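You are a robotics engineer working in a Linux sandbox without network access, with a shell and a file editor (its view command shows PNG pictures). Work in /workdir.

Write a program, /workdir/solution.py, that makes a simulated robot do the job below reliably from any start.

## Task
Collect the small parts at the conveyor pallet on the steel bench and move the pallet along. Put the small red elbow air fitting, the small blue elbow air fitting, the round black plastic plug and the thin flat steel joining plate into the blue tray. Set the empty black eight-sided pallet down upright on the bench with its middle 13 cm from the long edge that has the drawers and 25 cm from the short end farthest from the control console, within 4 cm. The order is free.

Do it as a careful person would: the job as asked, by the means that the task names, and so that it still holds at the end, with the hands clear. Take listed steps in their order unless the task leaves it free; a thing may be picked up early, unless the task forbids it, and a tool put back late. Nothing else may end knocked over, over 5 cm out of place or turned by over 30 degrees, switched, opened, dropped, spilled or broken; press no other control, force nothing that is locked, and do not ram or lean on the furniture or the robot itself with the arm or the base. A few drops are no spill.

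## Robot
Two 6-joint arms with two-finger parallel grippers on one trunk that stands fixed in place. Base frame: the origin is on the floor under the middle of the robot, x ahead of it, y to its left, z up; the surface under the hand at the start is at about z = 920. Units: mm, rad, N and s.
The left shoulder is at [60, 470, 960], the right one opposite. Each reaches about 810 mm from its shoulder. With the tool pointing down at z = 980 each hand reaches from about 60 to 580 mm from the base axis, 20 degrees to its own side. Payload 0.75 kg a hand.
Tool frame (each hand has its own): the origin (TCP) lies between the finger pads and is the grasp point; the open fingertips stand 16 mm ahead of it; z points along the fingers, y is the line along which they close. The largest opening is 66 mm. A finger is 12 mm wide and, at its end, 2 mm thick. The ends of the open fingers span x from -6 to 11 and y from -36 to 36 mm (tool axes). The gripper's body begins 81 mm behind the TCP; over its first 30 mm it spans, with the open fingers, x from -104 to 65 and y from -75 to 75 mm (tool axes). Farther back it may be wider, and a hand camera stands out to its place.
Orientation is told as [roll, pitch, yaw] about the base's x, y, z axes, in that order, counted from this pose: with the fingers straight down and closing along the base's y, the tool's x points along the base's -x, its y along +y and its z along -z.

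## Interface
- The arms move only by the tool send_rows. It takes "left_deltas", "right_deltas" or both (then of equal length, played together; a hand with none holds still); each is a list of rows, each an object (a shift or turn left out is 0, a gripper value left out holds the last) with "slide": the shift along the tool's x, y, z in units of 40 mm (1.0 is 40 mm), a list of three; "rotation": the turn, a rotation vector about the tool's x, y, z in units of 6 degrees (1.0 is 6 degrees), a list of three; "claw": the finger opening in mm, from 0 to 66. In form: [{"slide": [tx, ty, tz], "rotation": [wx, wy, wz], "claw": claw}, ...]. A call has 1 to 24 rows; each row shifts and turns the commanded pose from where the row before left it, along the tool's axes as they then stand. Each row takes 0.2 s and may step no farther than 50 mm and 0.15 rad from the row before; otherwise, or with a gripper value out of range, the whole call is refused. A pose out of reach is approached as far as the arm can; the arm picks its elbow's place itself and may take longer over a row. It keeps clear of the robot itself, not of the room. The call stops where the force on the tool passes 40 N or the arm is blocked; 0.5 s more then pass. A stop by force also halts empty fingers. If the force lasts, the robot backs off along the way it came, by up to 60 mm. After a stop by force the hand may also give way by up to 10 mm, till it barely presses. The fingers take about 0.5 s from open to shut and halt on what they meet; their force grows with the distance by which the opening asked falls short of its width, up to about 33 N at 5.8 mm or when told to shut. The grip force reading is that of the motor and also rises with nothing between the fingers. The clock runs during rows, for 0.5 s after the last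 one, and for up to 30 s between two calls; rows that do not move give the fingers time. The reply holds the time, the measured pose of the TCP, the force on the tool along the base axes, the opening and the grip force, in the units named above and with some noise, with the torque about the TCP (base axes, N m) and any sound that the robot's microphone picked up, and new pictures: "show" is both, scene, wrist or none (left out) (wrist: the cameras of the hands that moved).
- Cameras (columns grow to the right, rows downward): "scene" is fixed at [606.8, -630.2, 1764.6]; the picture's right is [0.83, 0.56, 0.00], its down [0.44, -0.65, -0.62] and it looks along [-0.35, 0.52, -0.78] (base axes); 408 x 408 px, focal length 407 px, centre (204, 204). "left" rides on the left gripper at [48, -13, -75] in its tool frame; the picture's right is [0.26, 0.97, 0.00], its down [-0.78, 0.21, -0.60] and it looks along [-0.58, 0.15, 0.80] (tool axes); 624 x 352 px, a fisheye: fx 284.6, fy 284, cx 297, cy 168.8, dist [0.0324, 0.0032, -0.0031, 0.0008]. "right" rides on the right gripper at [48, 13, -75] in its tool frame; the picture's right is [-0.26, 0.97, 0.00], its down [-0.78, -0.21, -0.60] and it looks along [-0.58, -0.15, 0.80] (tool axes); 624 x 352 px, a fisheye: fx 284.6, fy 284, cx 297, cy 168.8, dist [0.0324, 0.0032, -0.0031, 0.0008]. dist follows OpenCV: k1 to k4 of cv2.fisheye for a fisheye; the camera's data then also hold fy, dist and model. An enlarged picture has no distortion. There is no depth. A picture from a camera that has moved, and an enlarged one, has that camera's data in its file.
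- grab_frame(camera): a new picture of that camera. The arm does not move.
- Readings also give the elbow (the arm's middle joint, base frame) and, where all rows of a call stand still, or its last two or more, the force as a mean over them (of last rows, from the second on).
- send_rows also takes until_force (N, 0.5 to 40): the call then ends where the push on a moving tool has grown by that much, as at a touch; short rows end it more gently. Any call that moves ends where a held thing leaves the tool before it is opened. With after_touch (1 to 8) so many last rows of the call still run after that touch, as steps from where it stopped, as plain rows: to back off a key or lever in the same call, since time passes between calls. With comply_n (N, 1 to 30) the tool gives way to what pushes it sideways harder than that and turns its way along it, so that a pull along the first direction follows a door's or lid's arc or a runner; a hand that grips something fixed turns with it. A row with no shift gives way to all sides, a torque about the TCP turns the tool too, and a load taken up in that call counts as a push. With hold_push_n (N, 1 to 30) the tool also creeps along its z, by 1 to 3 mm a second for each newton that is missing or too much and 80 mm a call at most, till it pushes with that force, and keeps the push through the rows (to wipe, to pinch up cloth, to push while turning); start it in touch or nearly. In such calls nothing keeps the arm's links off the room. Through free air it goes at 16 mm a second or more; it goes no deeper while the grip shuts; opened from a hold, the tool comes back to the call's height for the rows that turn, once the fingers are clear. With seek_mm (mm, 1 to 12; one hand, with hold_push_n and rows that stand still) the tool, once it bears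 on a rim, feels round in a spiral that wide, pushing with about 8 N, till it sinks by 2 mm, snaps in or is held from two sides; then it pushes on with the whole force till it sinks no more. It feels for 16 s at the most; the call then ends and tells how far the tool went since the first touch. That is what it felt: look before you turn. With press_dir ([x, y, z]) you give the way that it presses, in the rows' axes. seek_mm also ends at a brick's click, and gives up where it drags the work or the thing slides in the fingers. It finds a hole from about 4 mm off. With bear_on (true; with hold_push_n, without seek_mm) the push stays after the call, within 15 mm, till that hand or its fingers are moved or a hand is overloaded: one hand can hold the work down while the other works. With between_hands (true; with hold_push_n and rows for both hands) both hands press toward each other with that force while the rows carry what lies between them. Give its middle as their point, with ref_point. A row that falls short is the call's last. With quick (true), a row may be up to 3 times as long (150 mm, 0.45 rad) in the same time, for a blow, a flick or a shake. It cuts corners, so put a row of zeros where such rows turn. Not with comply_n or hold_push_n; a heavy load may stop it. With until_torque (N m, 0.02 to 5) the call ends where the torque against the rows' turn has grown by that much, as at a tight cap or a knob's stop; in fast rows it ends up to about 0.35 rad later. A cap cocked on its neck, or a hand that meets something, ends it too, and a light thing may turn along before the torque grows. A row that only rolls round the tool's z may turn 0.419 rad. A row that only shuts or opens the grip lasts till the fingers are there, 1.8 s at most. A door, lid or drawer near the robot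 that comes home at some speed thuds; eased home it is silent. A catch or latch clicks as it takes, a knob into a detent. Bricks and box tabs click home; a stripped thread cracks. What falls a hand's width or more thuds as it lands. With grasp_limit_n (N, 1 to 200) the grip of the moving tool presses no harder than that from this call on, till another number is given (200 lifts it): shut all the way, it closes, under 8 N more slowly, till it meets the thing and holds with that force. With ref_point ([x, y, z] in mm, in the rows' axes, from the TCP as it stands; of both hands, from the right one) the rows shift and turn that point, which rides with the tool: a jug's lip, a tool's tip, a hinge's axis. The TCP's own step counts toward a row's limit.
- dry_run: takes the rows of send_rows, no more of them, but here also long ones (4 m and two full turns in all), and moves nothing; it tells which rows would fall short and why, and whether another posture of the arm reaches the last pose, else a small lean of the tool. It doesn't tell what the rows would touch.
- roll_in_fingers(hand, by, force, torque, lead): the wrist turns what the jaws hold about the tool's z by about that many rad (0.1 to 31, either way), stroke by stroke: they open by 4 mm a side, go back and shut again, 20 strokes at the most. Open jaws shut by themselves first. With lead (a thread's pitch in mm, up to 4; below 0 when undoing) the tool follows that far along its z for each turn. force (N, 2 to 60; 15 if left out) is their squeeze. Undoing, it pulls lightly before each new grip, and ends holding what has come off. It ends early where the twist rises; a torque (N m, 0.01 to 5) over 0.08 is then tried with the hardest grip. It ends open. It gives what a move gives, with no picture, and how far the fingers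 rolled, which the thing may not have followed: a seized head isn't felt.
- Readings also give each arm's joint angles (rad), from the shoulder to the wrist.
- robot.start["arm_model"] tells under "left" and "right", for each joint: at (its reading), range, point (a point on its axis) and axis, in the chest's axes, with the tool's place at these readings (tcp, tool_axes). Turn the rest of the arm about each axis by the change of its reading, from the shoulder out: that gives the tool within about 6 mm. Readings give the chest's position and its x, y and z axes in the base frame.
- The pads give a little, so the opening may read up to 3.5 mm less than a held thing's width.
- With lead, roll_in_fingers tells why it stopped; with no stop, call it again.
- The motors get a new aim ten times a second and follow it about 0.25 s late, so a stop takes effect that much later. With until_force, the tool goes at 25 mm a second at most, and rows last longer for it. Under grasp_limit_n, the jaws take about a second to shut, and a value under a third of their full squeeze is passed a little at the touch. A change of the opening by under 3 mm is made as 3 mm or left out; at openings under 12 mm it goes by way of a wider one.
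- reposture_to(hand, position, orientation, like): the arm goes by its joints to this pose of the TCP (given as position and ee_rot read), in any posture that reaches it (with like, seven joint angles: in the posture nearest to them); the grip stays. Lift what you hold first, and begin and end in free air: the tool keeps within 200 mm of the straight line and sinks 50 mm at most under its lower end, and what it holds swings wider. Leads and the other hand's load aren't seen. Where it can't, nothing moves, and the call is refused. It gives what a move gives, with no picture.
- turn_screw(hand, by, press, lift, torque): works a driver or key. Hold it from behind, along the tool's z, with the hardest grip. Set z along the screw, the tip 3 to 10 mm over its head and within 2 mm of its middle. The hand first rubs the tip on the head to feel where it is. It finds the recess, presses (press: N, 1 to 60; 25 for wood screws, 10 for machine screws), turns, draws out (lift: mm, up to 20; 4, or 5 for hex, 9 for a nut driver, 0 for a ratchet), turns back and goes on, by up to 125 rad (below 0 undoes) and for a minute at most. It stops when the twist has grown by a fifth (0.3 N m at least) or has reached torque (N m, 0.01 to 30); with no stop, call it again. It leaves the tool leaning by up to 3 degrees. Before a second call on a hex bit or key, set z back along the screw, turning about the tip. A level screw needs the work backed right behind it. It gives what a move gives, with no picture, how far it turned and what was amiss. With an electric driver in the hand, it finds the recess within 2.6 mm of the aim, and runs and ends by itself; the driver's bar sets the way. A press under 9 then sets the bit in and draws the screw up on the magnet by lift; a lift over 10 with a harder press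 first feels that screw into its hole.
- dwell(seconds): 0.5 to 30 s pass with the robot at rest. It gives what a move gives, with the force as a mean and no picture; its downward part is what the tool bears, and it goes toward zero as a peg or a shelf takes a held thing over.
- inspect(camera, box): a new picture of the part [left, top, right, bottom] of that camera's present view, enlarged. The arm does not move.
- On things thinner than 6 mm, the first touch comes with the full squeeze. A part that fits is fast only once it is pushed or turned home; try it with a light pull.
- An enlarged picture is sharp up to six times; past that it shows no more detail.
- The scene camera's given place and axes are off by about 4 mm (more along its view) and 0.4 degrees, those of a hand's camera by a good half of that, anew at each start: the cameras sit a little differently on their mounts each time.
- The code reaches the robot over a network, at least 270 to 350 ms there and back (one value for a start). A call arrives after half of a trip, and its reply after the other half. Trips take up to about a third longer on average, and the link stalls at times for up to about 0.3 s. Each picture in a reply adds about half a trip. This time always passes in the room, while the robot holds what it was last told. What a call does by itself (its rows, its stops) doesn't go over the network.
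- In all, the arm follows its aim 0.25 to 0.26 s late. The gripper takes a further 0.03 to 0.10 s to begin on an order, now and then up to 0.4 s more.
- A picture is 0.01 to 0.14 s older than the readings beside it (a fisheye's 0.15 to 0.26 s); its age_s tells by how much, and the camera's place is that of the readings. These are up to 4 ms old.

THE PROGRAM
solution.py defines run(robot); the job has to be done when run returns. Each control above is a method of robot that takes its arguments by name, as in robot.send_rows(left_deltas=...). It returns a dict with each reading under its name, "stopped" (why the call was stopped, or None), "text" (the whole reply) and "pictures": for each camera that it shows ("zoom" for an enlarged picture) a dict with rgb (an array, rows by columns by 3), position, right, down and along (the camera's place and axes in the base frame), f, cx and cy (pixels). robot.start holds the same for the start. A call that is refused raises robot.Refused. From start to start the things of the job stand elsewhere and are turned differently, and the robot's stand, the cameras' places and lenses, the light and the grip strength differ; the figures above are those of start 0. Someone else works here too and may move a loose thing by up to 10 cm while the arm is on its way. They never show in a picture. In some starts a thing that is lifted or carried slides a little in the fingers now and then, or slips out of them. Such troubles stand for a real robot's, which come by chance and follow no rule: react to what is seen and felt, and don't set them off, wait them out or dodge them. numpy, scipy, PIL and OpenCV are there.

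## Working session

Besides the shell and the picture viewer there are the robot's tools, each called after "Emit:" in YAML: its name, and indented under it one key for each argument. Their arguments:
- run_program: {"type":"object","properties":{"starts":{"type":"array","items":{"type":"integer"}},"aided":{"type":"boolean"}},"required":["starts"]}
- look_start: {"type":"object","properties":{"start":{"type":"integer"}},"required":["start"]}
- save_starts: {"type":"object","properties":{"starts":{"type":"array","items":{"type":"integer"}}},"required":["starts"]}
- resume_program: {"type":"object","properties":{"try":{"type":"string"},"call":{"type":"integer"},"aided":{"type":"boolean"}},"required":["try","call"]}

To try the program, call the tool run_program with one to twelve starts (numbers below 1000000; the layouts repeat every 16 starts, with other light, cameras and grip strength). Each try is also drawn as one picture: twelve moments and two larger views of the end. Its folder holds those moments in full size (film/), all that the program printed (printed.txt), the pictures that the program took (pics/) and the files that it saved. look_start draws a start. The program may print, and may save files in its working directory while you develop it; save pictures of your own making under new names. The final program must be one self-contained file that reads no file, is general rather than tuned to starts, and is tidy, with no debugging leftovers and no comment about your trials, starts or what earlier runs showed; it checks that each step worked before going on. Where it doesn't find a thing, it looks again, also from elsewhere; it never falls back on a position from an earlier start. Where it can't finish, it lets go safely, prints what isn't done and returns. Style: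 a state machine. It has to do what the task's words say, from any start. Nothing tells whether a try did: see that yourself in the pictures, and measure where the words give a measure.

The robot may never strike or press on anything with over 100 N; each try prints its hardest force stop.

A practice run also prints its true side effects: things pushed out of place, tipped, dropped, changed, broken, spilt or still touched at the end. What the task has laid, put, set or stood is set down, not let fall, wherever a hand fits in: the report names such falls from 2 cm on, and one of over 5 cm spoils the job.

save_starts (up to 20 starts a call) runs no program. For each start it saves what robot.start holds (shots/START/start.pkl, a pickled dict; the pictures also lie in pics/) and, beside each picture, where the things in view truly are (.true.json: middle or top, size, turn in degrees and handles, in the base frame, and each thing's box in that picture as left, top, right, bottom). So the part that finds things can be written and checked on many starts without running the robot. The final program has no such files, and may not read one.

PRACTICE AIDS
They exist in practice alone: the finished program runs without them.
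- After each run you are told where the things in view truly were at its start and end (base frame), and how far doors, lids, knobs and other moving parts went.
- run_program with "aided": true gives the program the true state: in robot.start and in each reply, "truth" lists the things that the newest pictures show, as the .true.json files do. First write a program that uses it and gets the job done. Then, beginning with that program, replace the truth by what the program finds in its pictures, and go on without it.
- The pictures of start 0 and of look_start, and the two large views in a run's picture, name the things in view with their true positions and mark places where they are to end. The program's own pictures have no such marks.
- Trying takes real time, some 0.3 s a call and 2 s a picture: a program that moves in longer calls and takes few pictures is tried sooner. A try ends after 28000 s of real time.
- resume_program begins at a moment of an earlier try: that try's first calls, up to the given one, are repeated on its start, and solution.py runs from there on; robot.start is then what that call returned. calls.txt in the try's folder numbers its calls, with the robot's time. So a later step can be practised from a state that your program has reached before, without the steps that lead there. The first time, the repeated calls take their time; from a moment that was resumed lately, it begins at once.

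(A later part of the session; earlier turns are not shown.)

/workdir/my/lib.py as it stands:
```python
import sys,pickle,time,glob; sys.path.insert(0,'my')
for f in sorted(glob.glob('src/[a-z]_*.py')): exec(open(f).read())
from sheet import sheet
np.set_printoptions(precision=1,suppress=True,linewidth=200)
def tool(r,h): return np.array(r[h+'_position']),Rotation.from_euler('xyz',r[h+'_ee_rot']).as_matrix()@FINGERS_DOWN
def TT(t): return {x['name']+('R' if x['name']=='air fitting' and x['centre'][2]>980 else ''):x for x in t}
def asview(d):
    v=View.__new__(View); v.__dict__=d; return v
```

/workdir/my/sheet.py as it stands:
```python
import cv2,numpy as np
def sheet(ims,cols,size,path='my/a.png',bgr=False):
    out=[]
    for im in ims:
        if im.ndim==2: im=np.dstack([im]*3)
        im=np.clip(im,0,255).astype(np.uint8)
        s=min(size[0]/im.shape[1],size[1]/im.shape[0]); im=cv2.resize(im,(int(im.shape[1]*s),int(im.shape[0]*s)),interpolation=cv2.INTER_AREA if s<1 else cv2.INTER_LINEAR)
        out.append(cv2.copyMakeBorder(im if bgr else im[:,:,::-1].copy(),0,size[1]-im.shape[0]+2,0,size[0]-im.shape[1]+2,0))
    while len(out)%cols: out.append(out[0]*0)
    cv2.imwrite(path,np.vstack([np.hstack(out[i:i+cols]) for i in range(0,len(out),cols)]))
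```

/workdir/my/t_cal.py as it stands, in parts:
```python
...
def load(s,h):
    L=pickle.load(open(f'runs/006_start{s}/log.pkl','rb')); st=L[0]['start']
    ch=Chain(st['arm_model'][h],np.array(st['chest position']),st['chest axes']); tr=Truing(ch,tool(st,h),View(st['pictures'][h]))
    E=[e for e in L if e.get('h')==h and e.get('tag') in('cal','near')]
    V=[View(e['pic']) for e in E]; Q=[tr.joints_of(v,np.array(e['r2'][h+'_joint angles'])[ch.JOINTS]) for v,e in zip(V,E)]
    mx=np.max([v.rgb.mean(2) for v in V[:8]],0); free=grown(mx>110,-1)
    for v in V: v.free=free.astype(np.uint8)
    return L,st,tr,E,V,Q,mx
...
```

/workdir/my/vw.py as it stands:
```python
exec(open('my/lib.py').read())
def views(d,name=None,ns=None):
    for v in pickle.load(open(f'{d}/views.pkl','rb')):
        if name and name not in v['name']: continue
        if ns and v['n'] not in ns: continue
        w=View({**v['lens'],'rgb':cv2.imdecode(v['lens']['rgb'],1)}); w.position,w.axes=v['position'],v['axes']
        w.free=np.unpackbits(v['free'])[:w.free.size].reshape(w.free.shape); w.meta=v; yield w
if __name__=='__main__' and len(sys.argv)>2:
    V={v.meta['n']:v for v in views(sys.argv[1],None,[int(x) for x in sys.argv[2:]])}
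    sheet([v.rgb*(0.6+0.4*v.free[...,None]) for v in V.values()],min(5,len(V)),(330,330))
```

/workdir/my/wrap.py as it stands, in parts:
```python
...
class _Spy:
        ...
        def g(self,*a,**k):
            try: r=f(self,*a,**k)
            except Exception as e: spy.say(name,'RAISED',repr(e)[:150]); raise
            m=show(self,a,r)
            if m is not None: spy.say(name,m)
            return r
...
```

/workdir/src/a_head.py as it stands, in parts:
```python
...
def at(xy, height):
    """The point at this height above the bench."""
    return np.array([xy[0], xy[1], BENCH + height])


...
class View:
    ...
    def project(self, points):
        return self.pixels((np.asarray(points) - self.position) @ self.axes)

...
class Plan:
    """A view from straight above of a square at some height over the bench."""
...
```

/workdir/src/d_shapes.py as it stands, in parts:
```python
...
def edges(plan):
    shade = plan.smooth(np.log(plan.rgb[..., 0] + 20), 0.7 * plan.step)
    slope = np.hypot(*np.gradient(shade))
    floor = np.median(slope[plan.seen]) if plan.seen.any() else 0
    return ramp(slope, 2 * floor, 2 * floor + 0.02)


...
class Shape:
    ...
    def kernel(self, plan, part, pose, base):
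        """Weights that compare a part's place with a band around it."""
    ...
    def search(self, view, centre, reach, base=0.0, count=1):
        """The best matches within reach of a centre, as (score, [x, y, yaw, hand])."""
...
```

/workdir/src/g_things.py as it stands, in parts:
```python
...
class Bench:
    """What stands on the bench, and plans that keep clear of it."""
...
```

Emit:
run_program:
  starts: [400,401,402,403,404,405,413,416]
  aided: true

```text
start 400: the program ran to its end; ended at 838 s after 500 calls; force stops 0; side effects: elbow was dropped, not set down; air fitting was let fall 8 cm into its place; joining plate was let fall 4 cm into its place; picture: runs/023_start400/film.png
truly, at the start (base frame, mm): air fitting middle [370.0, 102.0, 991.0], turned -154.0 degrees; hub tray middle [455.0, -140.0, 931.0], turned -180.0 degrees; air fitting middle [552.0, -365.0, 927.0], turned 151.0 degrees; plastic plug middle [330.0, -458.0, 923.0], turned -82.0 degrees; joining plate middle [449.0, -415.0, 921.0], turned -120.0 degrees; conveyor pallet middle [370.0, 99.0, 952.0], turned -154.0 degrees; bench front strip top [425.0, -500.0, 920.0], turned -180.0 degrees; fittings drawer middle [448.0, -280.0, 783.0], slid to 0.0 (shut 0.0, open 320.0); sponge middle [620.0, -525.0, 936.0]
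truly, at the end (base frame, mm): air fitting middle [416.0, -85.0, 931.0], turned -18.0 degrees; hub tray middle [455.0, -140.0, 931.0], turned -180.0 degrees; air fitting middle [369.0, -124.0, 938.0], turned 48.0 degrees; plastic plug middle [348.0, -198.0, 927.0], turned 85.0 degrees; joining plate middle [442.0, -205.0, 925.0], turned 108.0 degrees; conveyor pallet middle [432.0, 253.0, 952.0], turned -154.0 degrees; bench front strip top [425.0, -500.0, 920.0], turned -180.0 degrees; start button middle [596.0, -622.0, 1001.0], slid to -0.0 (shut 0.0, open 4.0); reset button middle [596.0, -807.0, 1001.0], slid to -0.0 (shut 0.0, open 4.0)
truly, parts that move: fittings drawer slides from 0 (shut) to 320 (open) mm: 0 at the start, 0 to 0 on the way, 0 at the end; stop button slides from 0 (shut) to 4 (open) mm: -0 at the start, -0 to -0 on the way, -0 at the end; jog button slides from 0 (shut) to 4 (open) mm: -0 at the start, -0 to -0 on the way, -0 at the end; reset button slides from 0 (shut) to 4 (open) mm: -0 at the start, -0 to -0 on the way, -0 at the end; start button slides from 0 (shut) to 4 (open) mm: -0 at the start, -0 to -0 on the way, -0 at the end; speed switch turns from 0 (shut) to 90 (open) degrees: 0 at the start, 0 to 0 on the way, 0 at the end; mode switch turns from 0 (shut) to 90 (open) degrees: 0 at the start, 0 to 0 on the way, 0 at the end; tools drawer slides from 0 (shut) to 320 (open) mm: 0 at the start, 0 to 0 on the way, 0 at the end
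carry: dropped the plastic plug at depth -13.9
aim: the plastic plug is no longer there
carry: dropped the joining plate at depth 11.7
carry: dropped the blue fitting at depth -7.7
carry: dropped the red fitting at way 69.1
carry: dropped the pallet at share 0.3
All parts are in the tray and the pallet is in place.
calls 500 t 838 cpu 166

start 401: the program ran to its end; ended at 947 s after 563 calls; force stops 0; side effects: joining plate was let fall 4 cm into its place; picture: runs/023_start401/film.png
truly, at the start (base frame, mm): air fitting middle [436.0, 132.0, 991.0], turned 174.0 degrees; hub tray middle [486.0, -155.0, 931.0], turned 175.0 degrees; air fitting middle [453.0, -395.0, 927.0], turned -74.0 degrees; plastic plug middle [401.0, -399.0, 923.0], turned -178.0 degrees; joining plate middle [487.0, -306.0, 921.0], turned -82.0 degrees; conveyor pallet middle [434.0, 130.0, 952.0], turned 174.0 degrees; bench front strip top [475.0, -500.0, 920.0], turned 180.0 degrees; fittings drawer middle [498.0, -280.0, 783.0], slid to 0.0 (shut 0.0, open 320.0)
truly, at the end (base frame, mm): air fitting middle [417.0, -88.0, 931.0], turned -92.0 degrees; hub tray middle [486.0, -155.0, 931.0], turned 175.0 degrees; air fitting middle [381.0, -124.0, 931.0], turned 45.0 degrees; plastic plug middle [415.0, -207.0, 927.0], turned 167.0 degrees; joining plate middle [497.0, -215.0, 925.0], turned 84.0 degrees; conveyor pallet middle [478.0, 246.0, 952.0], turned 173.0 degrees; bench front strip top [475.0, -500.0, 920.0], turned 180.0 degrees
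truly, parts that move: fittings drawer slides from 0 (shut) to 320 (open) mm: 0 at the start, 0 to 0 on the way, 0 at the end; start button slides from 0 (shut) to 4 (open) mm: -0 at the start, -0 to -0 on the way, -0 at the end; stop button slides from 0 (shut) to 4 (open) mm: -0 at the start, -0 to -0 on the way, -0 at the end; speed switch turns from 0 (shut) to 90 (open) degrees: 0 at the start, 0 to 0 on the way, 0 at the end; mode switch turns from 0 (shut) to 90 (open) degrees: 0 at the start, 0 to 0 on the way, 0 at the end; tools drawer slides from 0 (shut) to 320 (open) mm: 0 at the start, 0 to 0 on the way, 0 at the end; jog button slides from 0 (shut) to 4 (open) mm: -0 at the start, -0 to -0 on the way, -0 at the end
carry: dropped the plastic plug at depth -5.6
carry: dropped the joining plate at depth 9.5
carry: dropped the blue fitting at depth -11.6
carry: dropped the red fitting at depth -6.3
aim: there is no room to grip the red fitting
aim: there is no room to grip the red fitting
carry: dropped the pallet at share 0.5
All parts are in the tray and the pallet is in place.
calls 563 t 947 cpu 172

start 402: the program ran to its end; ended at 913 s after 539 calls; force stops 0; side effects: air fitting was let fall 3 cm into its place; picture: runs/023_start402/film.png
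truly, at the start (base frame, mm): air fitting middle [359.0, 162.0, 991.0], turned -17.0 degrees; hub tray middle [405.0, -90.0, 931.0], turned -180.0 degrees; air fitting middle [398.0, -309.0, 927.0], turned -50.0 degrees; plastic plug middle [271.0, -246.0, 923.0], turned -45.0 degrees; joining plate middle [307.0, -335.0, 921.0], turned -88.0 degrees; conveyor pallet middle [361.0, 164.0, 952.0], turned -17.0 degrees; bench front strip top [375.0, -450.0, 920.0], turned -180.0 degrees; fittings drawer middle [398.0, -230.0, 783.0], slid to 0.0 (shut 0.0, open 320.0); tools drawer middle [398.0, 250.0, 783.0], slid to 0.0 (shut 0.0, open 320.0); sponge middle [570.0, -475.0, 936.0]
truly, at the end (base frame, mm): air fitting middle [300.0, -31.0, 931.0], turned -148.0 degrees; hub tray middle [405.0, -90.0, 931.0], turned 180.0 degrees; air fitting middle [347.0, -154.0, 938.0], turned 21.0 degrees; plastic plug middle [297.0, -148.0, 927.0], turned -80.0 degrees; joining plate middle [377.0, -128.0, 925.0], turned -153.0 degrees; conveyor pallet middle [382.0, 298.0, 952.0], turned -11.0 degrees; bench front strip top [375.0, -450.0, 920.0], turned -180.0 degrees; stop button middle [546.0, -633.0, 1001.0], slid to -0.0 (shut 0.0, open 4.0); start button middle [546.0, -572.0, 1001.0], slid to -0.0 (shut 0.0, open 4.0); jog button middle [546.0, -695.0, 1001.0], slid to -0.0 (shut 0.0, open 4.0); reset button middle [546.0, -757.0, 1001.0], slid to -0.0 (shut 0.0, open 4.0); push button middle [546.0, -818.0, 1001.0], slid to -0.0 (shut 0.0, open 4.0); mode switch middle [617.0, -656.0, 1005.0], turned to 0.0 degrees (shut 0.0, open 90.0); speed switch middle [617.0, -579.0, 1005.0], turned to 0.0 degrees (shut 0.0, open 90.0); gate switch middle [617.0, -733.0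, 1005.0], turned to 0.0 degrees (shut 0.0, open 90.0); sponge middle [570.0, -475.0, 936.0]
truly, parts that move: fittings drawer slides from 0 (shut) to 320 (open) mm: 0 at the start, 0 to 0 on the way, 0 at the end; tools drawer slides from 0 (shut) to 320 (open) mm: 0 at the start, 0 to 0 on the way, 0 at the end; stop button slides from 0 (shut) to 4 (open) mm: -0 at the start, -0 to -0 on the way, -0 at the end; start button slides from 0 (shut) to 4 (open) mm: -0 at the start, -0 to -0 on the way, -0 at the end; mode switch turns from 0 (shut) to 90 (open) degrees: 0 at the start, 0 to 0 on the way, 0 at the end; gate switch turns from 0 (shut) to 90 (open) degrees: 0 at the start, 0 to 0 on the way, 0 at the end; speed switch turns from 0 (shut) to 90 (open) degrees: 0 at the start, 0 to 0 on the way, 0 at the end; jog button slides from 0 (shut) to 4 (open) mm: -0 at the start, -0 to -0 on the way, -0 at the end
carry: dropped the plastic plug at depth -13.8
carry: dropped the joining plate at depth -7.4
carry: dropped the blue fitting at depth 2.4
carry: dropped the red fitting at way 43.5
carry: dropped the pallet at share 0.9
All parts are in the tray and the pallet is in place.
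calls 539 t 913 cpu 219

start 403: the program ran to its end; ended at 855 s after 545 calls; force stops 0; side effects: none; picture: runs/023_start403/film.png
truly, at the start (base frame, mm): air fitting middle [427.0, 101.0, 991.0], turned -20.0 degrees; hub tray middle [455.0, -140.0, 931.0], turned 180.0 degrees; air fitting middle [471.0, -385.0, 927.0], turned 141.0 degrees; plastic plug middle [397.0, -426.0, 923.0], turned 58.0 degrees; joining plate middle [328.0, -398.0, 921.0], turned 0.0 degrees; conveyor pallet middle [429.0, 103.0, 952.0], turned -20.0 degrees; bench front strip top [425.0, -500.0, 920.0], turned 180.0 degrees; fittings drawer middle [448.0, -280.0, 783.0], slid to 0.0 (shut 0.0, open 320.0)
truly, at the end (base frame, mm): air fitting middle [430.0, -85.0, 931.0], turned -53.0 degrees; hub tray middle [454.0, -138.0, 931.0], turned 180.0 degrees; air fitting middle [474.0, -195.0, 931.0], turned 123.0 degrees; plastic plug middle [390.0, -196.0, 927.0], turned 55.0 degrees; joining plate middle [367.0, -121.0, 925.0], turned -38.0 degrees; conveyor pallet middle [431.0, 247.0, 952.0], turned -20.0 degrees; bench front strip top [425.0, -500.0, 920.0], turned 180.0 degrees; start button middle [596.0, -622.0, 1001.0], slid to -0.0 (shut 0.0, open 4.0); reset button middle [596.0, -807.0, 1001.0], slid to -0.0 (shut 0.0, open 4.0)
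truly, parts that move: fittings drawer slides from 0 (shut) to 320 (open) mm: 0 at the start, 0 to 0 on the way, 0 at the end; stop button slides from 0 (shut) to 4 (open) mm: -0 at the start, -0 to -0 on the way, -0 at the end; jog button slides from 0 (shut) to 4 (open) mm: -0 at the start, -0 to -0 on the way, -0 at the end; reset button slides from 0 (shut) to 4 (open) mm: -0 at the start, -0 to -0 on the way, -0 at the end; start button slides from 0 (shut) to 4 (open) mm: -0 at the start, -0 to -0 on the way, -0 at the end; speed switch turns from 0 (shut) to 90 (open) degrees: 0 at the start, 0 to 0 on the way, 0 at the end; mode switch turns from 0 (shut) to 90 (open) degrees: 0 at the start, 0 to 0 on the way, 0 at the end; tools drawer slides from 0 (shut) to 320 (open) mm: 0 at the start, 0 to 0 on the way, 0 at the end
carry: dropped the plastic plug at depth -9.1
carry: dropped the joining plate at depth 5.1
carry: dropped the blue fitting at depth 5.3
carry: dropped the red fitting at way 7.4
carry: dropped the pallet at share 0.2
All parts are in the tray and the pallet is in place.
calls 545 t 855 cpu 146

start 404: the program ran to its end; ended at 987 s after 576 calls; force stops 0; side effects: elbow was dropped, not set down; air fitting was let fall 7 cm into its place; picture: runs/023_start404/film.png
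truly, at the start (base frame, mm): air fitting middle [378.0, 132.0, 991.0], turned -151.0 degrees; hub tray middle [405.0, -140.0, 931.0], turned 180.0 degrees; air fitting middle [378.0, -431.0, 927.0], turned 148.0 degrees; plastic plug middle [276.0, -361.0, 923.0], turned 102.0 degrees; joining plate middle [415.0, -364.0, 921.0], turned -91.0 degrees; conveyor pallet middle [378.0, 129.0, 952.0], turned -151.0 degrees; bench front strip top [375.0, -500.0, 920.0], turned 180.0 degrees; fittings drawer middle [398.0, -280.0, 783.0], slid to 0.0 (shut 0.0, open 320.0); sponge middle [570.0, -525.0, 936.0]; start button middle [546.0, -622.0, 1001.0], slid to -0.0 (shut 0.0, open 4.0)
truly, at the end (base frame, mm): air fitting middle [350.0, 34.0, 930.0], turned -8.0 degrees; hub tray middle [403.0, -138.0, 931.0], turned 180.0 degrees; air fitting middle [361.0, -121.0, 931.0], turned 52.0 degrees; plastic plug middle [321.0, -205.0, 927.0], turned -155.0 degrees; joining plate middle [425.0, -195.0, 925.0], turned -88.0 degrees; conveyor pallet middle [382.0, 247.0, 952.0], turned -152.0 degrees; bench front strip top [375.0, -500.0, 920.0], turned 180.0 degrees; reset button middle [546.0, -807.0, 1001.0], slid to -0.0 (shut 0.0, open 4.0); speed switch middle [616.0, -630.0, 1005.0], turned to 0.0 degrees (shut 0.0, open 90.0); push button middle [546.0, -868.0, 1001.0], slid to -0.0 (shut 0.0, open 4.0); sponge middle [570.0, -525.0, 936.0]
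truly, parts that move: fittings drawer slides from 0 (shut) to 320 (open) mm: 0 at the start, 0 to 0 on the way, 0 at the end; start button slides from 0 (shut) to 4 (open) mm: -0 at the start, -0 to -0 on the way, -0 at the end; stop button slides from 0 (shut) to 4 (open) mm: -0 at the start, -0 to -0 on the way, -0 at the end; jog button slides from 0 (shut) to 4 (open) mm: -0 at the start, -0 to -0 on the way, -0 at the end; speed switch turns from 0 (shut) to 90 (open) degrees: 0 at the start, 0 to 0 on the way, 0 at the end; mode switch turns from 0 (shut) to 90 (open) degrees: 0 at the start, 0 to 0 on the way, 0 at the end; tools drawer slides from 0 (shut) to 320 (open) mm: 0 at the start, 0 to 0 on the way, 0 at the end; reset button slides from 0 (shut) to 4 (open) mm: -0 at the start, -0 to -0 on the way, -0 at the end
carry: dropped the plastic plug at depth 5.7
carry: dropped the joining plate at depth -8.8
grip: the fingers shut to 0.0 mm on the joining plate
carry: it slipped out of the fingers
carry: dropped the blue fitting at depth 0.9
carry: dropped the red fitting at way 59.3
aim: there is no room to grip the red fitting
aim: there is no room to grip the red fitting
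aim: there is no room to grip the red fitting
aim: there is no room to grip the red fitting
aim: there is no room to grip the red fitting
carry: dropped the pallet at share 0.8
Not done: the red fitting
calls 576 t 987 cpu 243

start 405: the program ran to its end; ended at 1375 s after 685 calls; force stops 0; side effects: joining plate was let fall 2 cm into its place; picture: runs/023_start405/film.png
truly, at the start (base frame, mm): air fitting middle [411.0, 142.0, 991.0], turned -23.0 degrees; hub tray middle [405.0, -90.0, 931.0], turned -180.0 degrees; air fitting middle [366.0, -245.0, 927.0], turned -82.0 degrees; plastic plug middle [339.0, -366.0, 923.0], turned 73.0 degrees; joining plate middle [368.0, -316.0, 921.0], turned -134.0 degrees; conveyor pallet middle [413.0, 144.0, 952.0], turned -23.0 degrees; bench front strip top [375.0, -450.0, 920.0], turned -180.0 degrees; fittings drawer middle [398.0, -230.0, 783.0], slid to 0.0 (shut 0.0, open 320.0); tools drawer middle [398.0, 250.0, 783.0], slid to 0.0 (shut 0.0, open 320.0); sponge middle [570.0, -475.0, 936.0]
truly, at the end (base frame, mm): air fitting middle [320.0, -35.0, 931.0], turned -150.0 degrees; hub tray middle [405.0, -90.0, 931.0], turned 180.0 degrees; air fitting middle [382.0, -157.0, 938.0], turned -11.0 degrees; plastic plug middle [343.0, -133.0, 927.0], turned -89.0 degrees; joining plate middle [410.0, -224.0, 921.0], turned 97.0 degrees; conveyor pallet middle [381.0, 298.0, 952.0], turned -25.0 degrees; bench front strip top [375.0, -450.0, 920.0], turned -180.0 degrees; stop button middle [546.0, -633.0, 1001.0], slid to -0.0 (shut 0.0, open 4.0); start button middle [546.0, -572.0, 1001.0], slid to -0.0 (shut 0.0, open 4.0); reset button middle [546.0, -757.0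, 1001.0], slid to -0.0 (shut 0.0, open 4.0); push button middle [546.0, -818.0, 1001.0], slid to -0.0 (shut 0.0, open 4.0); mode switch middle [617.0, -656.0, 1005.0], turned to 0.0 degrees (shut 0.0, open 90.0); speed switch middle [617.0, -579.0, 1005.0], turned to 0.0 degrees (shut 0.0, open 90.0); gate switch middle [617.0, -733.0, 1005.0], turned to 0.0 degrees (shut 0.0, open 90.0); sponge middle [570.0, -475.0, 936.0]
truly, parts that move: fittings drawer slides from 0 (shut) to 320 (open) mm: 0 at the start, 0 to 0 on the way, 0 at the end; tools drawer slides from 0 (shut) to 320 (open) mm: 0 at the start, 0 to 0 on the way, 0 at the end; stop button slides from 0 (shut) to 4 (open) mm: -0 at the start, -0 to -0 on the way, -0 at the end; start button slides from 0 (shut) to 4 (open) mm: -0 at the start, -0 to -0 on the way, -0 at the end; mode switch turns from 0 (shut) to 90 (open) degrees: 0 at the start, 0 to 0 on the way, 0 at the end; gate switch turns from 0 (shut) to 90 (open) degrees: 0 at the start, 0 to 0 on the way, 0 at the end; speed switch turns from 0 (shut) to 90 (open) degrees: 0 at the start, 0 to 0 on the way, 0 at the end; jog button slides from 0 (shut) to 4 (open) mm: -0 at the start, -0 to -0 on the way, -0 at the end
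carry: dropped the plastic plug at depth 5.1
carry: dropped the joining plate at depth -5.2
search: the joining plate is not to be found
search: the joining plate is not to be found
carry: dropped the blue fitting at depth 1.0
carry: dropped the red fitting at depth -7.1
carry: dropped the pallet at share 0.8
Not done: the joining plate
calls 685 t 1375 cpu 431

start 413: the program ran to its end; ended at 1358 s after 734 calls; force stops 0; side effects: none; picture: runs/023_start413/film.png
truly, at the start (base frame, mm): air fitting middle [421.0, 207.0, 991.0], turned 148.0 degrees; hub tray middle [405.0, -90.0, 931.0], turned 180.0 degrees; air fitting middle [498.0, -293.0, 927.0], turned 129.0 degrees; plastic plug middle [365.0, -265.0, 923.0], turned 158.0 degrees; joining plate middle [342.0, -363.0, 921.0], turned 94.0 degrees; conveyor pallet middle [418.0, 206.0, 952.0], turned 148.0 degrees; bench front strip top [375.0, -450.0, 920.0], turned 180.0 degrees; fittings drawer middle [398.0, -230.0, 783.0], slid to 0.0 (shut 0.0, open 320.0)
truly, at the end (base frame, mm): air fitting middle [341.0, -34.0, 931.0], turned 30.0 degrees; hub tray middle [405.0, -90.0, 931.0], turned 180.0 degrees; air fitting middle [296.0, -93.0, 931.0], turned 145.0 degrees; plastic plug middle [359.0, -153.0, 927.0], turned 121.0 degrees; joining plate middle [331.0, -226.0, 933.0], turned 135.0 degrees; conveyor pallet middle [384.0, 298.0, 952.0], turned 150.0 degrees; bench front strip top [375.0, -450.0, 920.0], turned 180.0 degrees; stop button middle [546.0, -634.0, 1001.0], slid to -0.0 (shut 0.0, open 4.0); reset button middle [546.0, -757.0, 1001.0], slid to -0.0 (shut 0.0, open 4.0); push button middle [546.0, -818.0, 1001.0], slid to -0.0 (shut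 0.0, open 4.0); mode switch middle [616.0, -657.0, 1005.0], turned to 0.0 degrees (shut 0.0, open 90.0); speed switch middle [616.0, -580.0, 1005.0], turned to 0.0 degrees (shut 0.0, open 90.0); sponge middle [570.0, -475.0, 936.0]
truly, parts that move: fittings drawer slides from 0 (shut) to 320 (open) mm: 0 at the start, 0 to 0 on the way, 0 at the end; stop button slides from 0 (shut) to 4 (open) mm: -0 at the start, -0 to -0 on the way, -0 at the end; start button slides from 0 (shut) to 4 (open) mm: -0 at the start, -0 to -0 on the way, -0 at the end; mode switch turns from 0 (shut) to 90 (open) degrees: 0 at the start, 0 to 0 on the way, 0 at the end; speed switch turns from 0 (shut) to 90 (open) degrees: 0 at the start, 0 to 0 on the way, 0 at the end; gate switch turns from 0 (shut) to 90 (open) degrees: 0 at the start, 0 to 0 on the way, 0 at the end; tools drawer slides from 0 (shut) to 320 (open) mm: 0 at the start, 0 to 0 on the way, 0 at the end; jog button slides from 0 (shut) to 4 (open) mm: -0 at the start, -0 to -0 on the way, -0 at the end
carry: dropped the plastic plug at depth -8.4
carry: dropped the joining plate at depth -6.7
search: the joining plate is not to be found
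aim: the joining plate is no longer there
aim: the joining plate is no longer there
carry: dropped the blue fitting at depth 3.7
carry: dropped the red fitting at way 25.0
carry: dropped the pallet at share 0.8
aim: the pallet is no longer there
Not done: the joining plate
calls 734 t 1358 cpu 381

start 416: the program ran to its end; ended at 1010 s after 590 calls; force stops 0; side effects: none; picture: runs/023_start416/film.png
truly, at the start (base frame, mm): air fitting middle [370.0, 102.0, 991.0], turned -154.0 degrees; hub tray middle [455.0, -140.0, 931.0], turned -180.0 degrees; air fitting middle [552.0, -365.0, 927.0], turned 151.0 degrees; plastic plug middle [330.0, -458.0, 923.0], turned -82.0 degrees; joining plate middle [449.0, -415.0, 921.0], turned -120.0 degrees; conveyor pallet middle [370.0, 99.0, 952.0], turned -154.0 degrees; bench front strip top [425.0, -500.0, 920.0], turned -180.0 degrees; fittings drawer middle [448.0, -280.0, 783.0], slid to 0.0 (shut 0.0, open 320.0)
truly, at the end (base frame, mm): air fitting middle [430.0, -82.0, 931.0], turned 118.0 degrees; hub tray middle [455.0, -140.0, 931.0], turned 180.0 degrees; air fitting middle [369.0, -117.0, 939.0], turned 49.0 degrees; plastic plug middle [348.0, -198.0, 927.0], turned -95.0 degrees; joining plate middle [429.0, -198.0, 925.0], turned 87.0 degrees; conveyor pallet middle [434.0, 248.0, 952.0], turned -154.0 degrees; bench front strip top [425.0, -500.0, 920.0], turned -180.0 degrees; start button middle [596.0, -622.0, 1001.0], slid to -0.0 (shut 0.0, open 4.0); reset button middle [596.0, -807.0, 1001.0], slid to -0.0 (shut 0.0, open 4.0)
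truly, parts that move: fittings drawer slides from 0 (shut) to 320 (open) mm: 0 at the start, 0 to 0 on the way, 0 at the end; start button slides from 0 (shut) to 4 (open) mm: -0 at the start, -0 to -0 on the way, -0 at the end; stop button slides from 0 (shut) to 4 (open) mm: -0 at the start, -0 to -0 on the way, -0 at the end; jog button slides from 0 (shut) to 4 (open) mm: -0 at the start, -0 to -0 on the way, -0 at the end; reset button slides from 0 (shut) to 4 (open) mm: -0 at the start, -0 to -0 on the way, -0 at the end; speed switch turns from 0 (shut) to 90 (open) degrees: 0 at the start, 0 to 0 on the way, 0 at the end; tools drawer slides from 0 (shut) to 320 (open) mm: 0 at the start, 0 to 0 on the way, 0 at the end; mode switch turns from 0 (shut) to 90 (open) degrees: 0 at the start, 0 to 0 on the way, 0 at the end
carry: dropped the plastic plug at depth -13.0
aim: the joining plate is no longer there
carry: dropped the joining plate at depth 5.3
carry: dropped the blue fitting at depth -13.8
carry: dropped the red fitting at depth -3.2
carry: dropped the pallet at share 0.2
All parts are in the tray and the pallet is in place.
calls 590 t 1010 cpu 169
```

```bash
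cd /workdir; for s in 405 413; do grep -n "RAISED\|spot the join\|matches the join" runs/023_start$s/log.txt | cut -c1-170 | sed -n '7,24p'; echo; done; grep -n "RAISED\|spot the join\|matches the join" runs/023_start413/log.txt | cut -c1-170 | tail -32
```

```text
55:[169 294s] matches the joining plate [0.79]
56:[169 294s] spot the joining plate [ 361.7 -312.8   46.9    1. ] base 0.0 guise 0 err [-6.3  3.2]
77:[190 321s] glide RAISED Trouble('dropped the joining plate at depth -5.2')
78:[190 321s] carry RAISED Trouble('dropped the joining plate at depth -5.2')
82:[196 329s] matches the joining plate [0.47]
83:[196 329s] spot the joining plate none at [ 399.8 -205.8]
84:[200 339s] matches the joining plate [0.27]
85:[200 339s] spot the joining plate none at [ 361.7 -312.8]
86:[204 345s] matches the joining plate [0.53, 0.4]
87:[204 345s] spot the joining plate none at [ 399.8 -205.8]
88:[207 357s] matches the joining plate [0.51]
89:[207 357s] spot the joining plate none at [ 399.8 -205.8]
91:[223 414s] matches the joining plate [0.54]
92:[223 414s] spot the joining plate none at [ 407.4 -220.6]
93:[227 424s] matches the joining plate [0.63, 0.58, 0.48]
94:[227 424s] spot the joining plate [ 546.9 -171.1   18.     1. ] base 0.0 guise 3 err [138.9  52.9]
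95:[230 433s] matches the joining plate [0.46, 0.44]
96:[230 433s] spot the joining plate none at [ 546.9 -171.1]

100:[206 330s] matches the joining plate [0.75]
101:[206 330s] spot the joining plate [ 342.7 -365.8   95.7    1. ] base 0.0 guise 0 err [ 0.7 -2.8]
119:[225 354s] glide RAISED Trouble('dropped the joining plate at depth -6.7')
120:[225 354s] carry RAISED Trouble('dropped the joining plate at depth -6.7')
124:[232 362s] matches the joining plate [0.45, 0.36]
125:[232 362s] spot the joining plate none at [ 320.1 -210.6]
126:[236 372s] matches the joining plate []
127:[236 372s] spot the joining plate none at [ 342.7 -365.8]
128:[240 378s] matches the joining plate [0.39]
129:[240 378s] spot the joining plate none at [ 320.1 -210.6]
130:[243 389s] matches the joining plate [0.42]
131:[243 389s] spot the joining plate none at [ 320.1 -210.6]
133:[259 444s] matches the joining plate [0.41]
134:[259 444s] spot the joining plate none at [ 345.9 -228.1]
135:[263 454s] matches the joining plate [0.41]
136:[263 454s] spot the joining plate none at [ 266.9 -495.6]
137:[269 468s] matches the joining plate [0.32, 0.32, 0.3]
138:[269 468s] spot the joining plate none at [299.4  16.9]

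181:[355 681s] search RAISED Trouble('the joining plate is not to be found')
185:[361 694s] matches the joining plate [0.58]
186:[361 694s] spot the joining plate none at [ 345.9 -228.1]
187:[365 705s] matches the joining plate [0.46]
188:[365 705s] spot the joining plate none at [ 266.9 -495.6]
189:[370 717s] matches the joining plate [0.32]
190:[370 717s] spot the joining plate none at [299.4  16.9]
191:[376 735s] matches the joining plate [0.4]
192:[376 735s] spot the joining plate none at [ 345.9 -228.1]
193:[379 747s] matches the joining plate [0.47]
194:[379 747s] spot the joining plate none at [ 345.9 -228.1]
196:[395 802s] matches the joining plate [0.58]
197:[395 802s] spot the joining plate [ 333.8 -227.7  132.9    1. ] base 0.0 guise 0 err [ 2.8 -1.7]
203:[402 814s] matches the joining plate [0.44, 0.39]
204:[402 814s] spot the joining plate none at [ 333.8 -227.7]
205:[402 814s] aim RAISED Trouble('the joining plate is no longer there')
209:[409 826s] matches the joining plate []
210:[409 826s] spot the joining plate none at [ 333.8 -227.7]
211:[413 835s] matches the joining plate [0.48]
212:[413 835s] spot the joining plate [ 334.3 -229.2  130.9    1. ] base 0.0 guise 0 err [ 3.3 -3.2]
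213:[417 846s] matches the joining plate [0.58]
214:[417 846s] spot the joining plate [ 333.7 -227.3  132.9    1. ] base 0.0 guise 0 err [ 2.7 -1.3]
219:[423 858s] matches the joining plate [0.37, 0.29]
220:[423 858s] spot the joining plate none at [ 333.7 -227.3]
221:[423 858s] aim RAISED Trouble('the joining plate is no longer there')
248:[450 900s] glide RAISED Trouble('dropped the blue fitting at depth 3.7')
249:[450 900s] carry RAISED Trouble('dropped the blue fitting at depth 3.7')
329:[534 1035s] glide RAISED Trouble('dropped the red fitting at way 25.0')
330:[534 1035s] carry RAISED Trouble('dropped the red fitting at way 25.0')
426:[643 1212s] glide RAISED Trouble('dropped the pallet at share 0.8')
427:[643 1212s] carry RAISED Trouble('dropped the pallet at share 0.8')
439:[654 1227s] aim RAISED Trouble('the pallet is no longer there')
```

```bash
cd /workdir; cat > /tmp/v.py <<'E'
exec(open('my/vw.py').read().split("if __name__")[0])
ims=[]
def crop(w,c,r=55):
    p=w.project(at(c,10)).astype(int); h=int(w.focal[0]*r/np.linalg.norm(at(c,10)-w.position)); P=np.pad(w.rgb,((600,600),(600,600),(0,0)))
    return P[p[1]+600-h:p[1]+600+h,p[0]+600-h:p[0]+600+h]
for d,ns,nm,c in (('runs/023_start405',[196,204,207,223],'plate',(410,-224)),('runs/023_start405',[227],'plate',(547,-171)),('runs/023_start413',[232,240,243,361,402,417,423],'plate',(331,-226))):
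    for w in views(d,nm,ns): ims.append(crop(w,c))
sheet(ims,6,(270,270))
E
python /tmp/v.py
```

```text
(no output)
```

View /workdir/my/a.png

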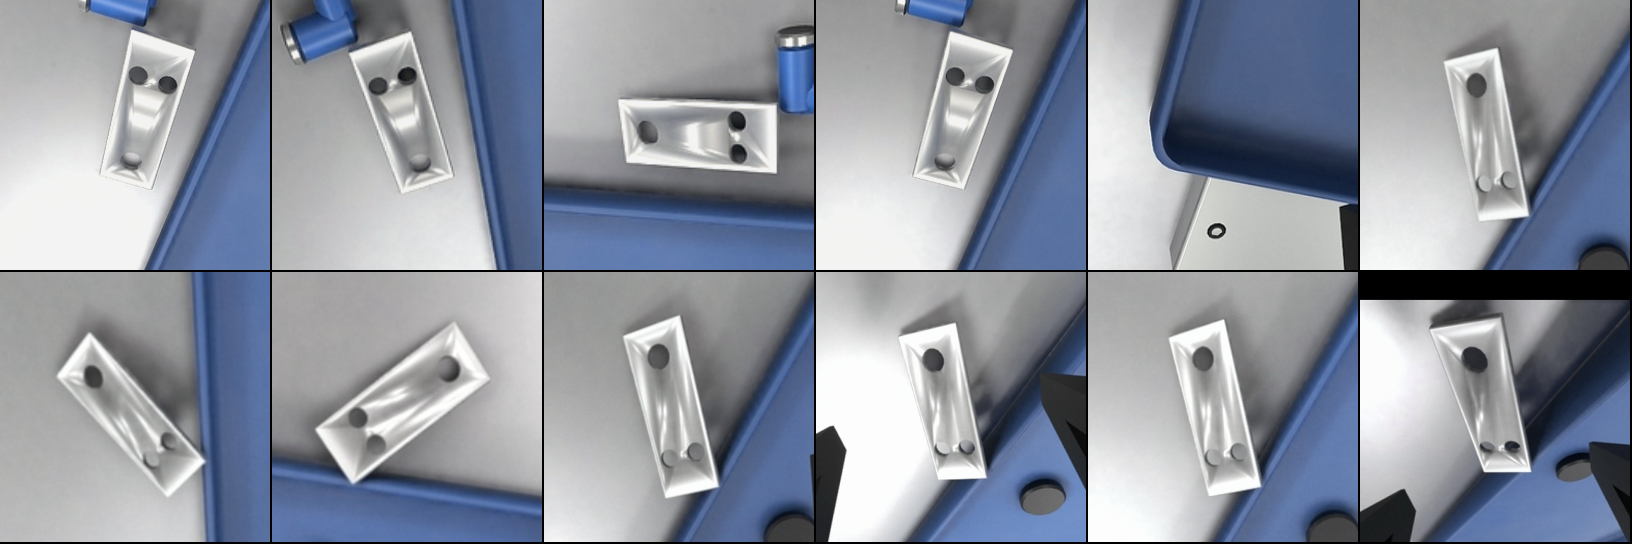

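```bash
cd /workdir; cat > /tmp/v.py <<'E'
exec(open('my/vw.py').read().split("if __name__")[0])
b=Bench(); t=b.plate; ims=[]
for d,ns,c in (('runs/023_start405',[196,204,207,223],(410,-224)),('runs/023_start413',[232,240,402,423],(331,-226))):
    for w in views(d,'plate',ns):
        R=[g.shape.search(w,np.array(c,float),20) for g in t.guises]; print(d,w.meta['n'],[(round(float(r[0][0]),2),(r[0][1]*[1,1,57.3,1]).round()[:3].tolist()) for r in R if r])
        k=0 if '405' in d else 2; sh=t.guises[k].shape; pose=R[k][0][1]
        p=Plan(w,pose,50,sh.looks[0][1],0.5); e=edges(p); im=np.dstack([e,e,e])*200
        for part,ch in ((1,0),(2,1)):
            K=sh.kernel(p,part,pose,0); h=len(K)//2; im[100-h:101+h,100-h:101+h,ch]+=80*(K>0); im[100-h:101+h,100-h:101+h,2]+=60*(K<0)
            E=e[100-h:101+h,100-h:101+h]; print('   part',part,'in %.2f band %.2f'%((E*np.maximum(K,0)).sum(),-(E*np.minimum(K,0)).sum()))
        ims+=[p.rgb,np.clip(im,0,255)]
sheet(ims,8,(200,200))
E
python /tmp/v.py
```

```text
runs/023_start405 196 [(0.46, [400.0, -224.0, 94.0]), (0.36, [414.0, -210.0, 90.0]), (0.5, [391.0, -225.0, 272.0]), (0.53, [401.0, -224.0, 96.0])]
   part 1 in 0.80 band 0.10
   part 2 in 0.60 band 0.23
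runs/023_start405 204 [(0.53, [402.0, -223.0, 96.0]), (0.36, [420.0, -211.0, 90.0]), (0.65, [404.0, -223.0, 94.0]), (0.64, [406.0, -223.0, 94.0])]
   part 1 in 0.82 band 0.10
   part 2 in 0.68 band 0.25
runs/023_start405 207 [(0.51, [404.0, -224.0, 90.0]), (0.35, [388.0, -211.0, 90.0]), (0.49, [399.0, -228.0, 266.0]), (0.54, [398.0, -229.0, 258.0])]
   part 1 in 0.74 band 0.21
   part 2 in 0.66 band 0.16
runs/023_start405 223 [(0.54, [402.0, -224.0, 94.0]), (0.36, [401.0, -211.0, 90.0]), (0.5, [391.0, -226.0, 270.0]), (0.45, [393.0, -227.0, 270.0])]
   part 1 in 0.87 band 0.12
   part 2 in 0.63 band 0.19
runs/023_start413 232 [(0.35, [325.0, -225.0, 141.0]), (0.35, [303.0, -213.0, 90.0]), (0.45, [322.0, -226.0, 324.0]), (0.45, [324.0, -229.0, 310.0])]
   part 1 in 0.78 band 0.40
   part 2 in 0.86 band 0.25
runs/023_start413 240 [(0.48, [334.0, -229.0, 129.0]), (0.36, [303.0, -214.0, 90.0]), (0.37, [322.0, -225.0, 326.0]), (0.5, [327.0, -230.0, 320.0])]
   part 1 in 0.72 band 0.43
   part 2 in 0.87 band 0.33
runs/023_start413 402 [(0.47, [339.0, -223.0, 131.0]), (0.31, [338.0, -209.0, 108.0]), (0.44, [329.0, -227.0, 308.0]), (0.49, [323.0, -230.0, 310.0])]
   part 1 in 0.67 band 0.24
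   part 2 in 0.78 band 0.32
runs/023_start413 423 [(0.29, [319.0, -216.0, 76.0]), (0.49, [309.0, -232.0, 24.0]), (0.45, [329.0, -228.0, 310.0]), (0.35, [344.0, -212.0, 120.0])]Traceback (most recent call last):
  File "/tmp/v.py", line 9, in <module>
    K=sh.kernel(p,part,pose,0); h=len(K)//2; im[100-h:101+h,100-h:101+h,ch]+=80*(K>0); im[100-h:101+h,100-h:101+h,2]+=60*(K<0)
                                             ^^^^^^^^^^^^^^^^^^^^^^^^^^^^^^^^^^^^^^^^
ValueError: operands could not be broadcast together with shapes (11,11) (223,223) (11,11) 
```

View /workdir/my/a.png

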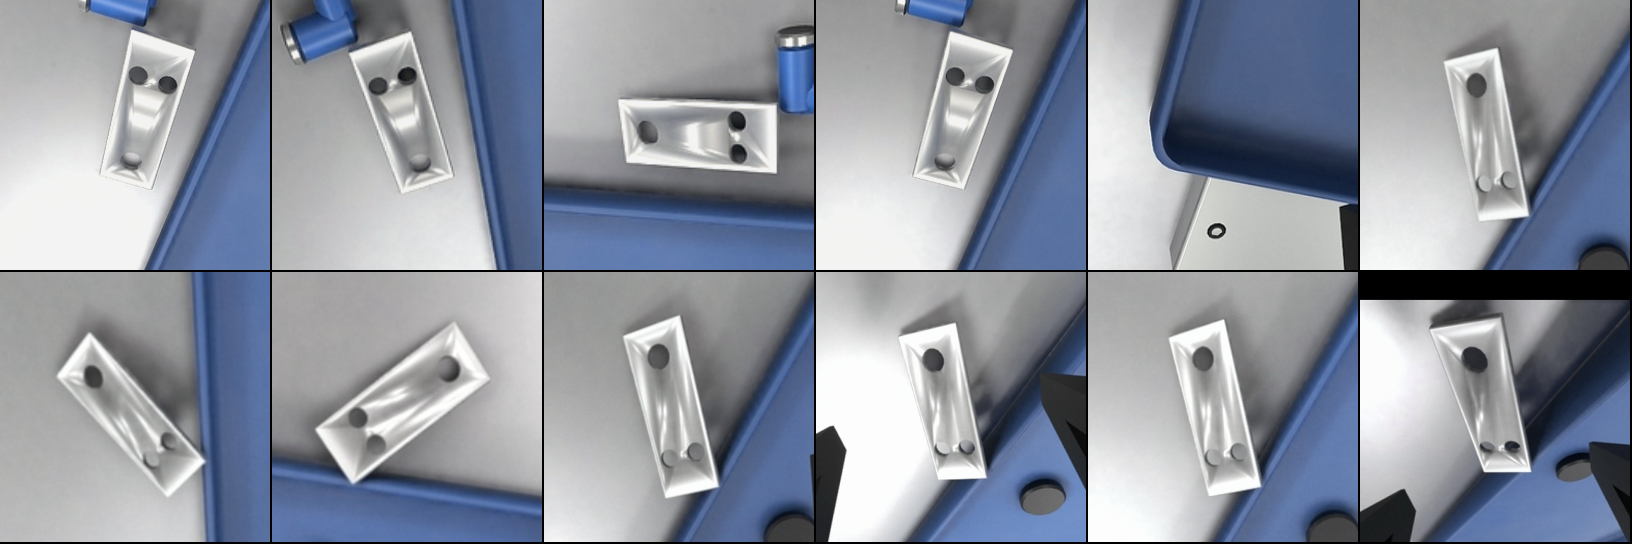

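```bash
cd /workdir; sed -i 's/\[232,240,402,423\]/[232,240,402]/' /tmp/v.py; sed -i 's/sheet(ims,8,(200,200))/sheet(ims,4,(400,400))/; s/ims+=\[p.rgb,np.clip(im,0,255)\]/ims+=[np.clip(im,0,255)]/' /tmp/v.py; python /tmp/v.py >/dev/null; grep "fit \[" runs/023_start405/log.txt | cut -c1-250; grep "spot.*err" runs/023_start405/log.txt | cut -c1-140 | head -12
```

```text
[42 69s] fit [399.  -89.6 180.3] [0.97, 1.0, 1.0, 1.0, 0.97, 0.98, 0.94, 1.0] [ 14.8  11.8  -0.3 -28.4  21.7 -35.   -6.5   1.1   9.4  -0.3   2.7   3.7   1.1  -5.7  -1.4   2.2]
[80 131s] fit [400.6 -89.6 180. ] [0.98, 0.89, 0.95, 0.99, 0.96, 0.92, 0.98, 0.99] [ 10.3  18.4   1.2 -35.9  18.7  69.8  -5.8  -2.8   5.3   0.    0.4  -0.7   1.6   1.9  -0.7   5.7]
[105 195s] spot the pallet [411.1 144.1 156.7   1. ] base 0.0 guise 0 err [-1.9  0.1]
[108 200s] spot the red fitting [407.4 144.4 338.    1. ] base 64 guise 0 err [-3.6  2.4]
[113 219s] spot the blue fitting [ 361.1 -245.4  280.     1. ] base 0.0 guise 0 err [-4.9 -0.4]
[117 225s] spot the joining plate [ 360.8 -316.7   46.9    1. ] base 0.0 guise 0 err [-7.2 -0.7]
[121 231s] spot the plastic plug [ 333.1 -366.9    0.     1. ] base 0.0 guise 0 err [-5.9 -0.9]
[124 234s] spot the plastic plug [ 333.2 -366.8    0.     1. ] base 0.0 guise 0 err [-5.8 -0.8]
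[128 239s] spot the plastic plug [ 331.8 -366.7    0.     1. ] base 0.0 guise 0 err [-7.2 -0.7]
[154 272s] spot the plastic plug [ 338.5 -132.     0.     1. ] base 0.0 guise 0 err [-4.5  1. ]
[158 278s] spot the plastic plug [ 337.5 -131.9    0.     1. ] base 0.0 guise 0 err [-5.5  1.1]
[164 286s] spot the joining plate [ 360.8 -316.7   46.9    1. ] base 0.0 guise 0 err [-7.2 -0.7]
[169 294s] spot the joining plate [ 361.7 -312.8   46.9    1. ] base 0.0 guise 0 err [-6.3  3.2]
[227 424s] spot the joining plate [ 546.9 -171.1   18.     1. ] base 0.0 guise 3 err [138.9  52.9]
```

View /workdir/my/a.png

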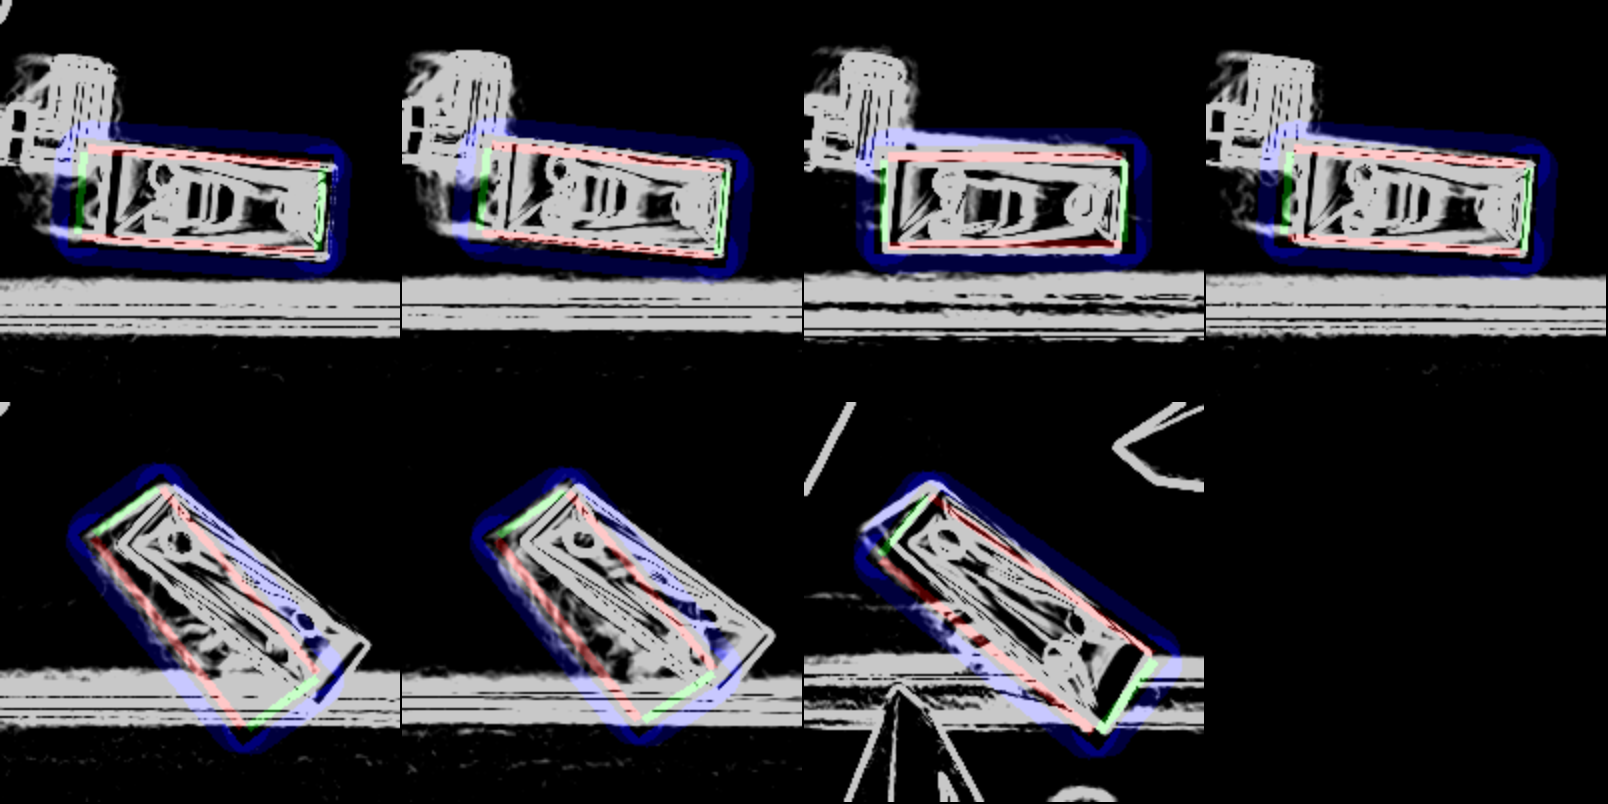

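```bash
cd /workdir; cat > my/mkplate.py <<'E'
exec(open('my/lib.py').read())
import re
out=[]
for f in sorted(glob.glob('runs/0[12]*/views.pkl')):
    d=f[:-10]; log=open(d+'/log.txt').read()
    tr=re.findall(r'fit \[(.*?)\]',log)
    if not tr: continue
    tray=np.array(tr[-1].split(),float)*[1,1,np.pi/180]
    spots=[np.array(x.split(),float)[:2] for x,e in re.findall(r'spot the joining plate \[(.*?)\] base.*err (.*)',log) if e=='None' or np.abs(np.array(e.strip('[]').split(),float)).max()<12]
    spots+={'runs/023_start405':[np.array([404,-224.])],'runs/021_start413':[np.array([319,-228.])]}.get(d,[])
    for v in pickle.load(open(f,'rb')):
        if 'plate' in v['name']: out.append(dict(v,d=d[5:],tray=tray,spots=spots,fish=v['lens'].get('model')))
pickle.dump(out,open('/tmp/plates.pkl','wb')); print(len(out),Counter((v['reach'],v['position'][2]>1400) for v in out))
E
python my/mkplate.py
```

```text
557 Counter({(75, np.False_): 298, (110, np.False_): 147, (40, np.False_): 91, (130, np.False_): 21})
```

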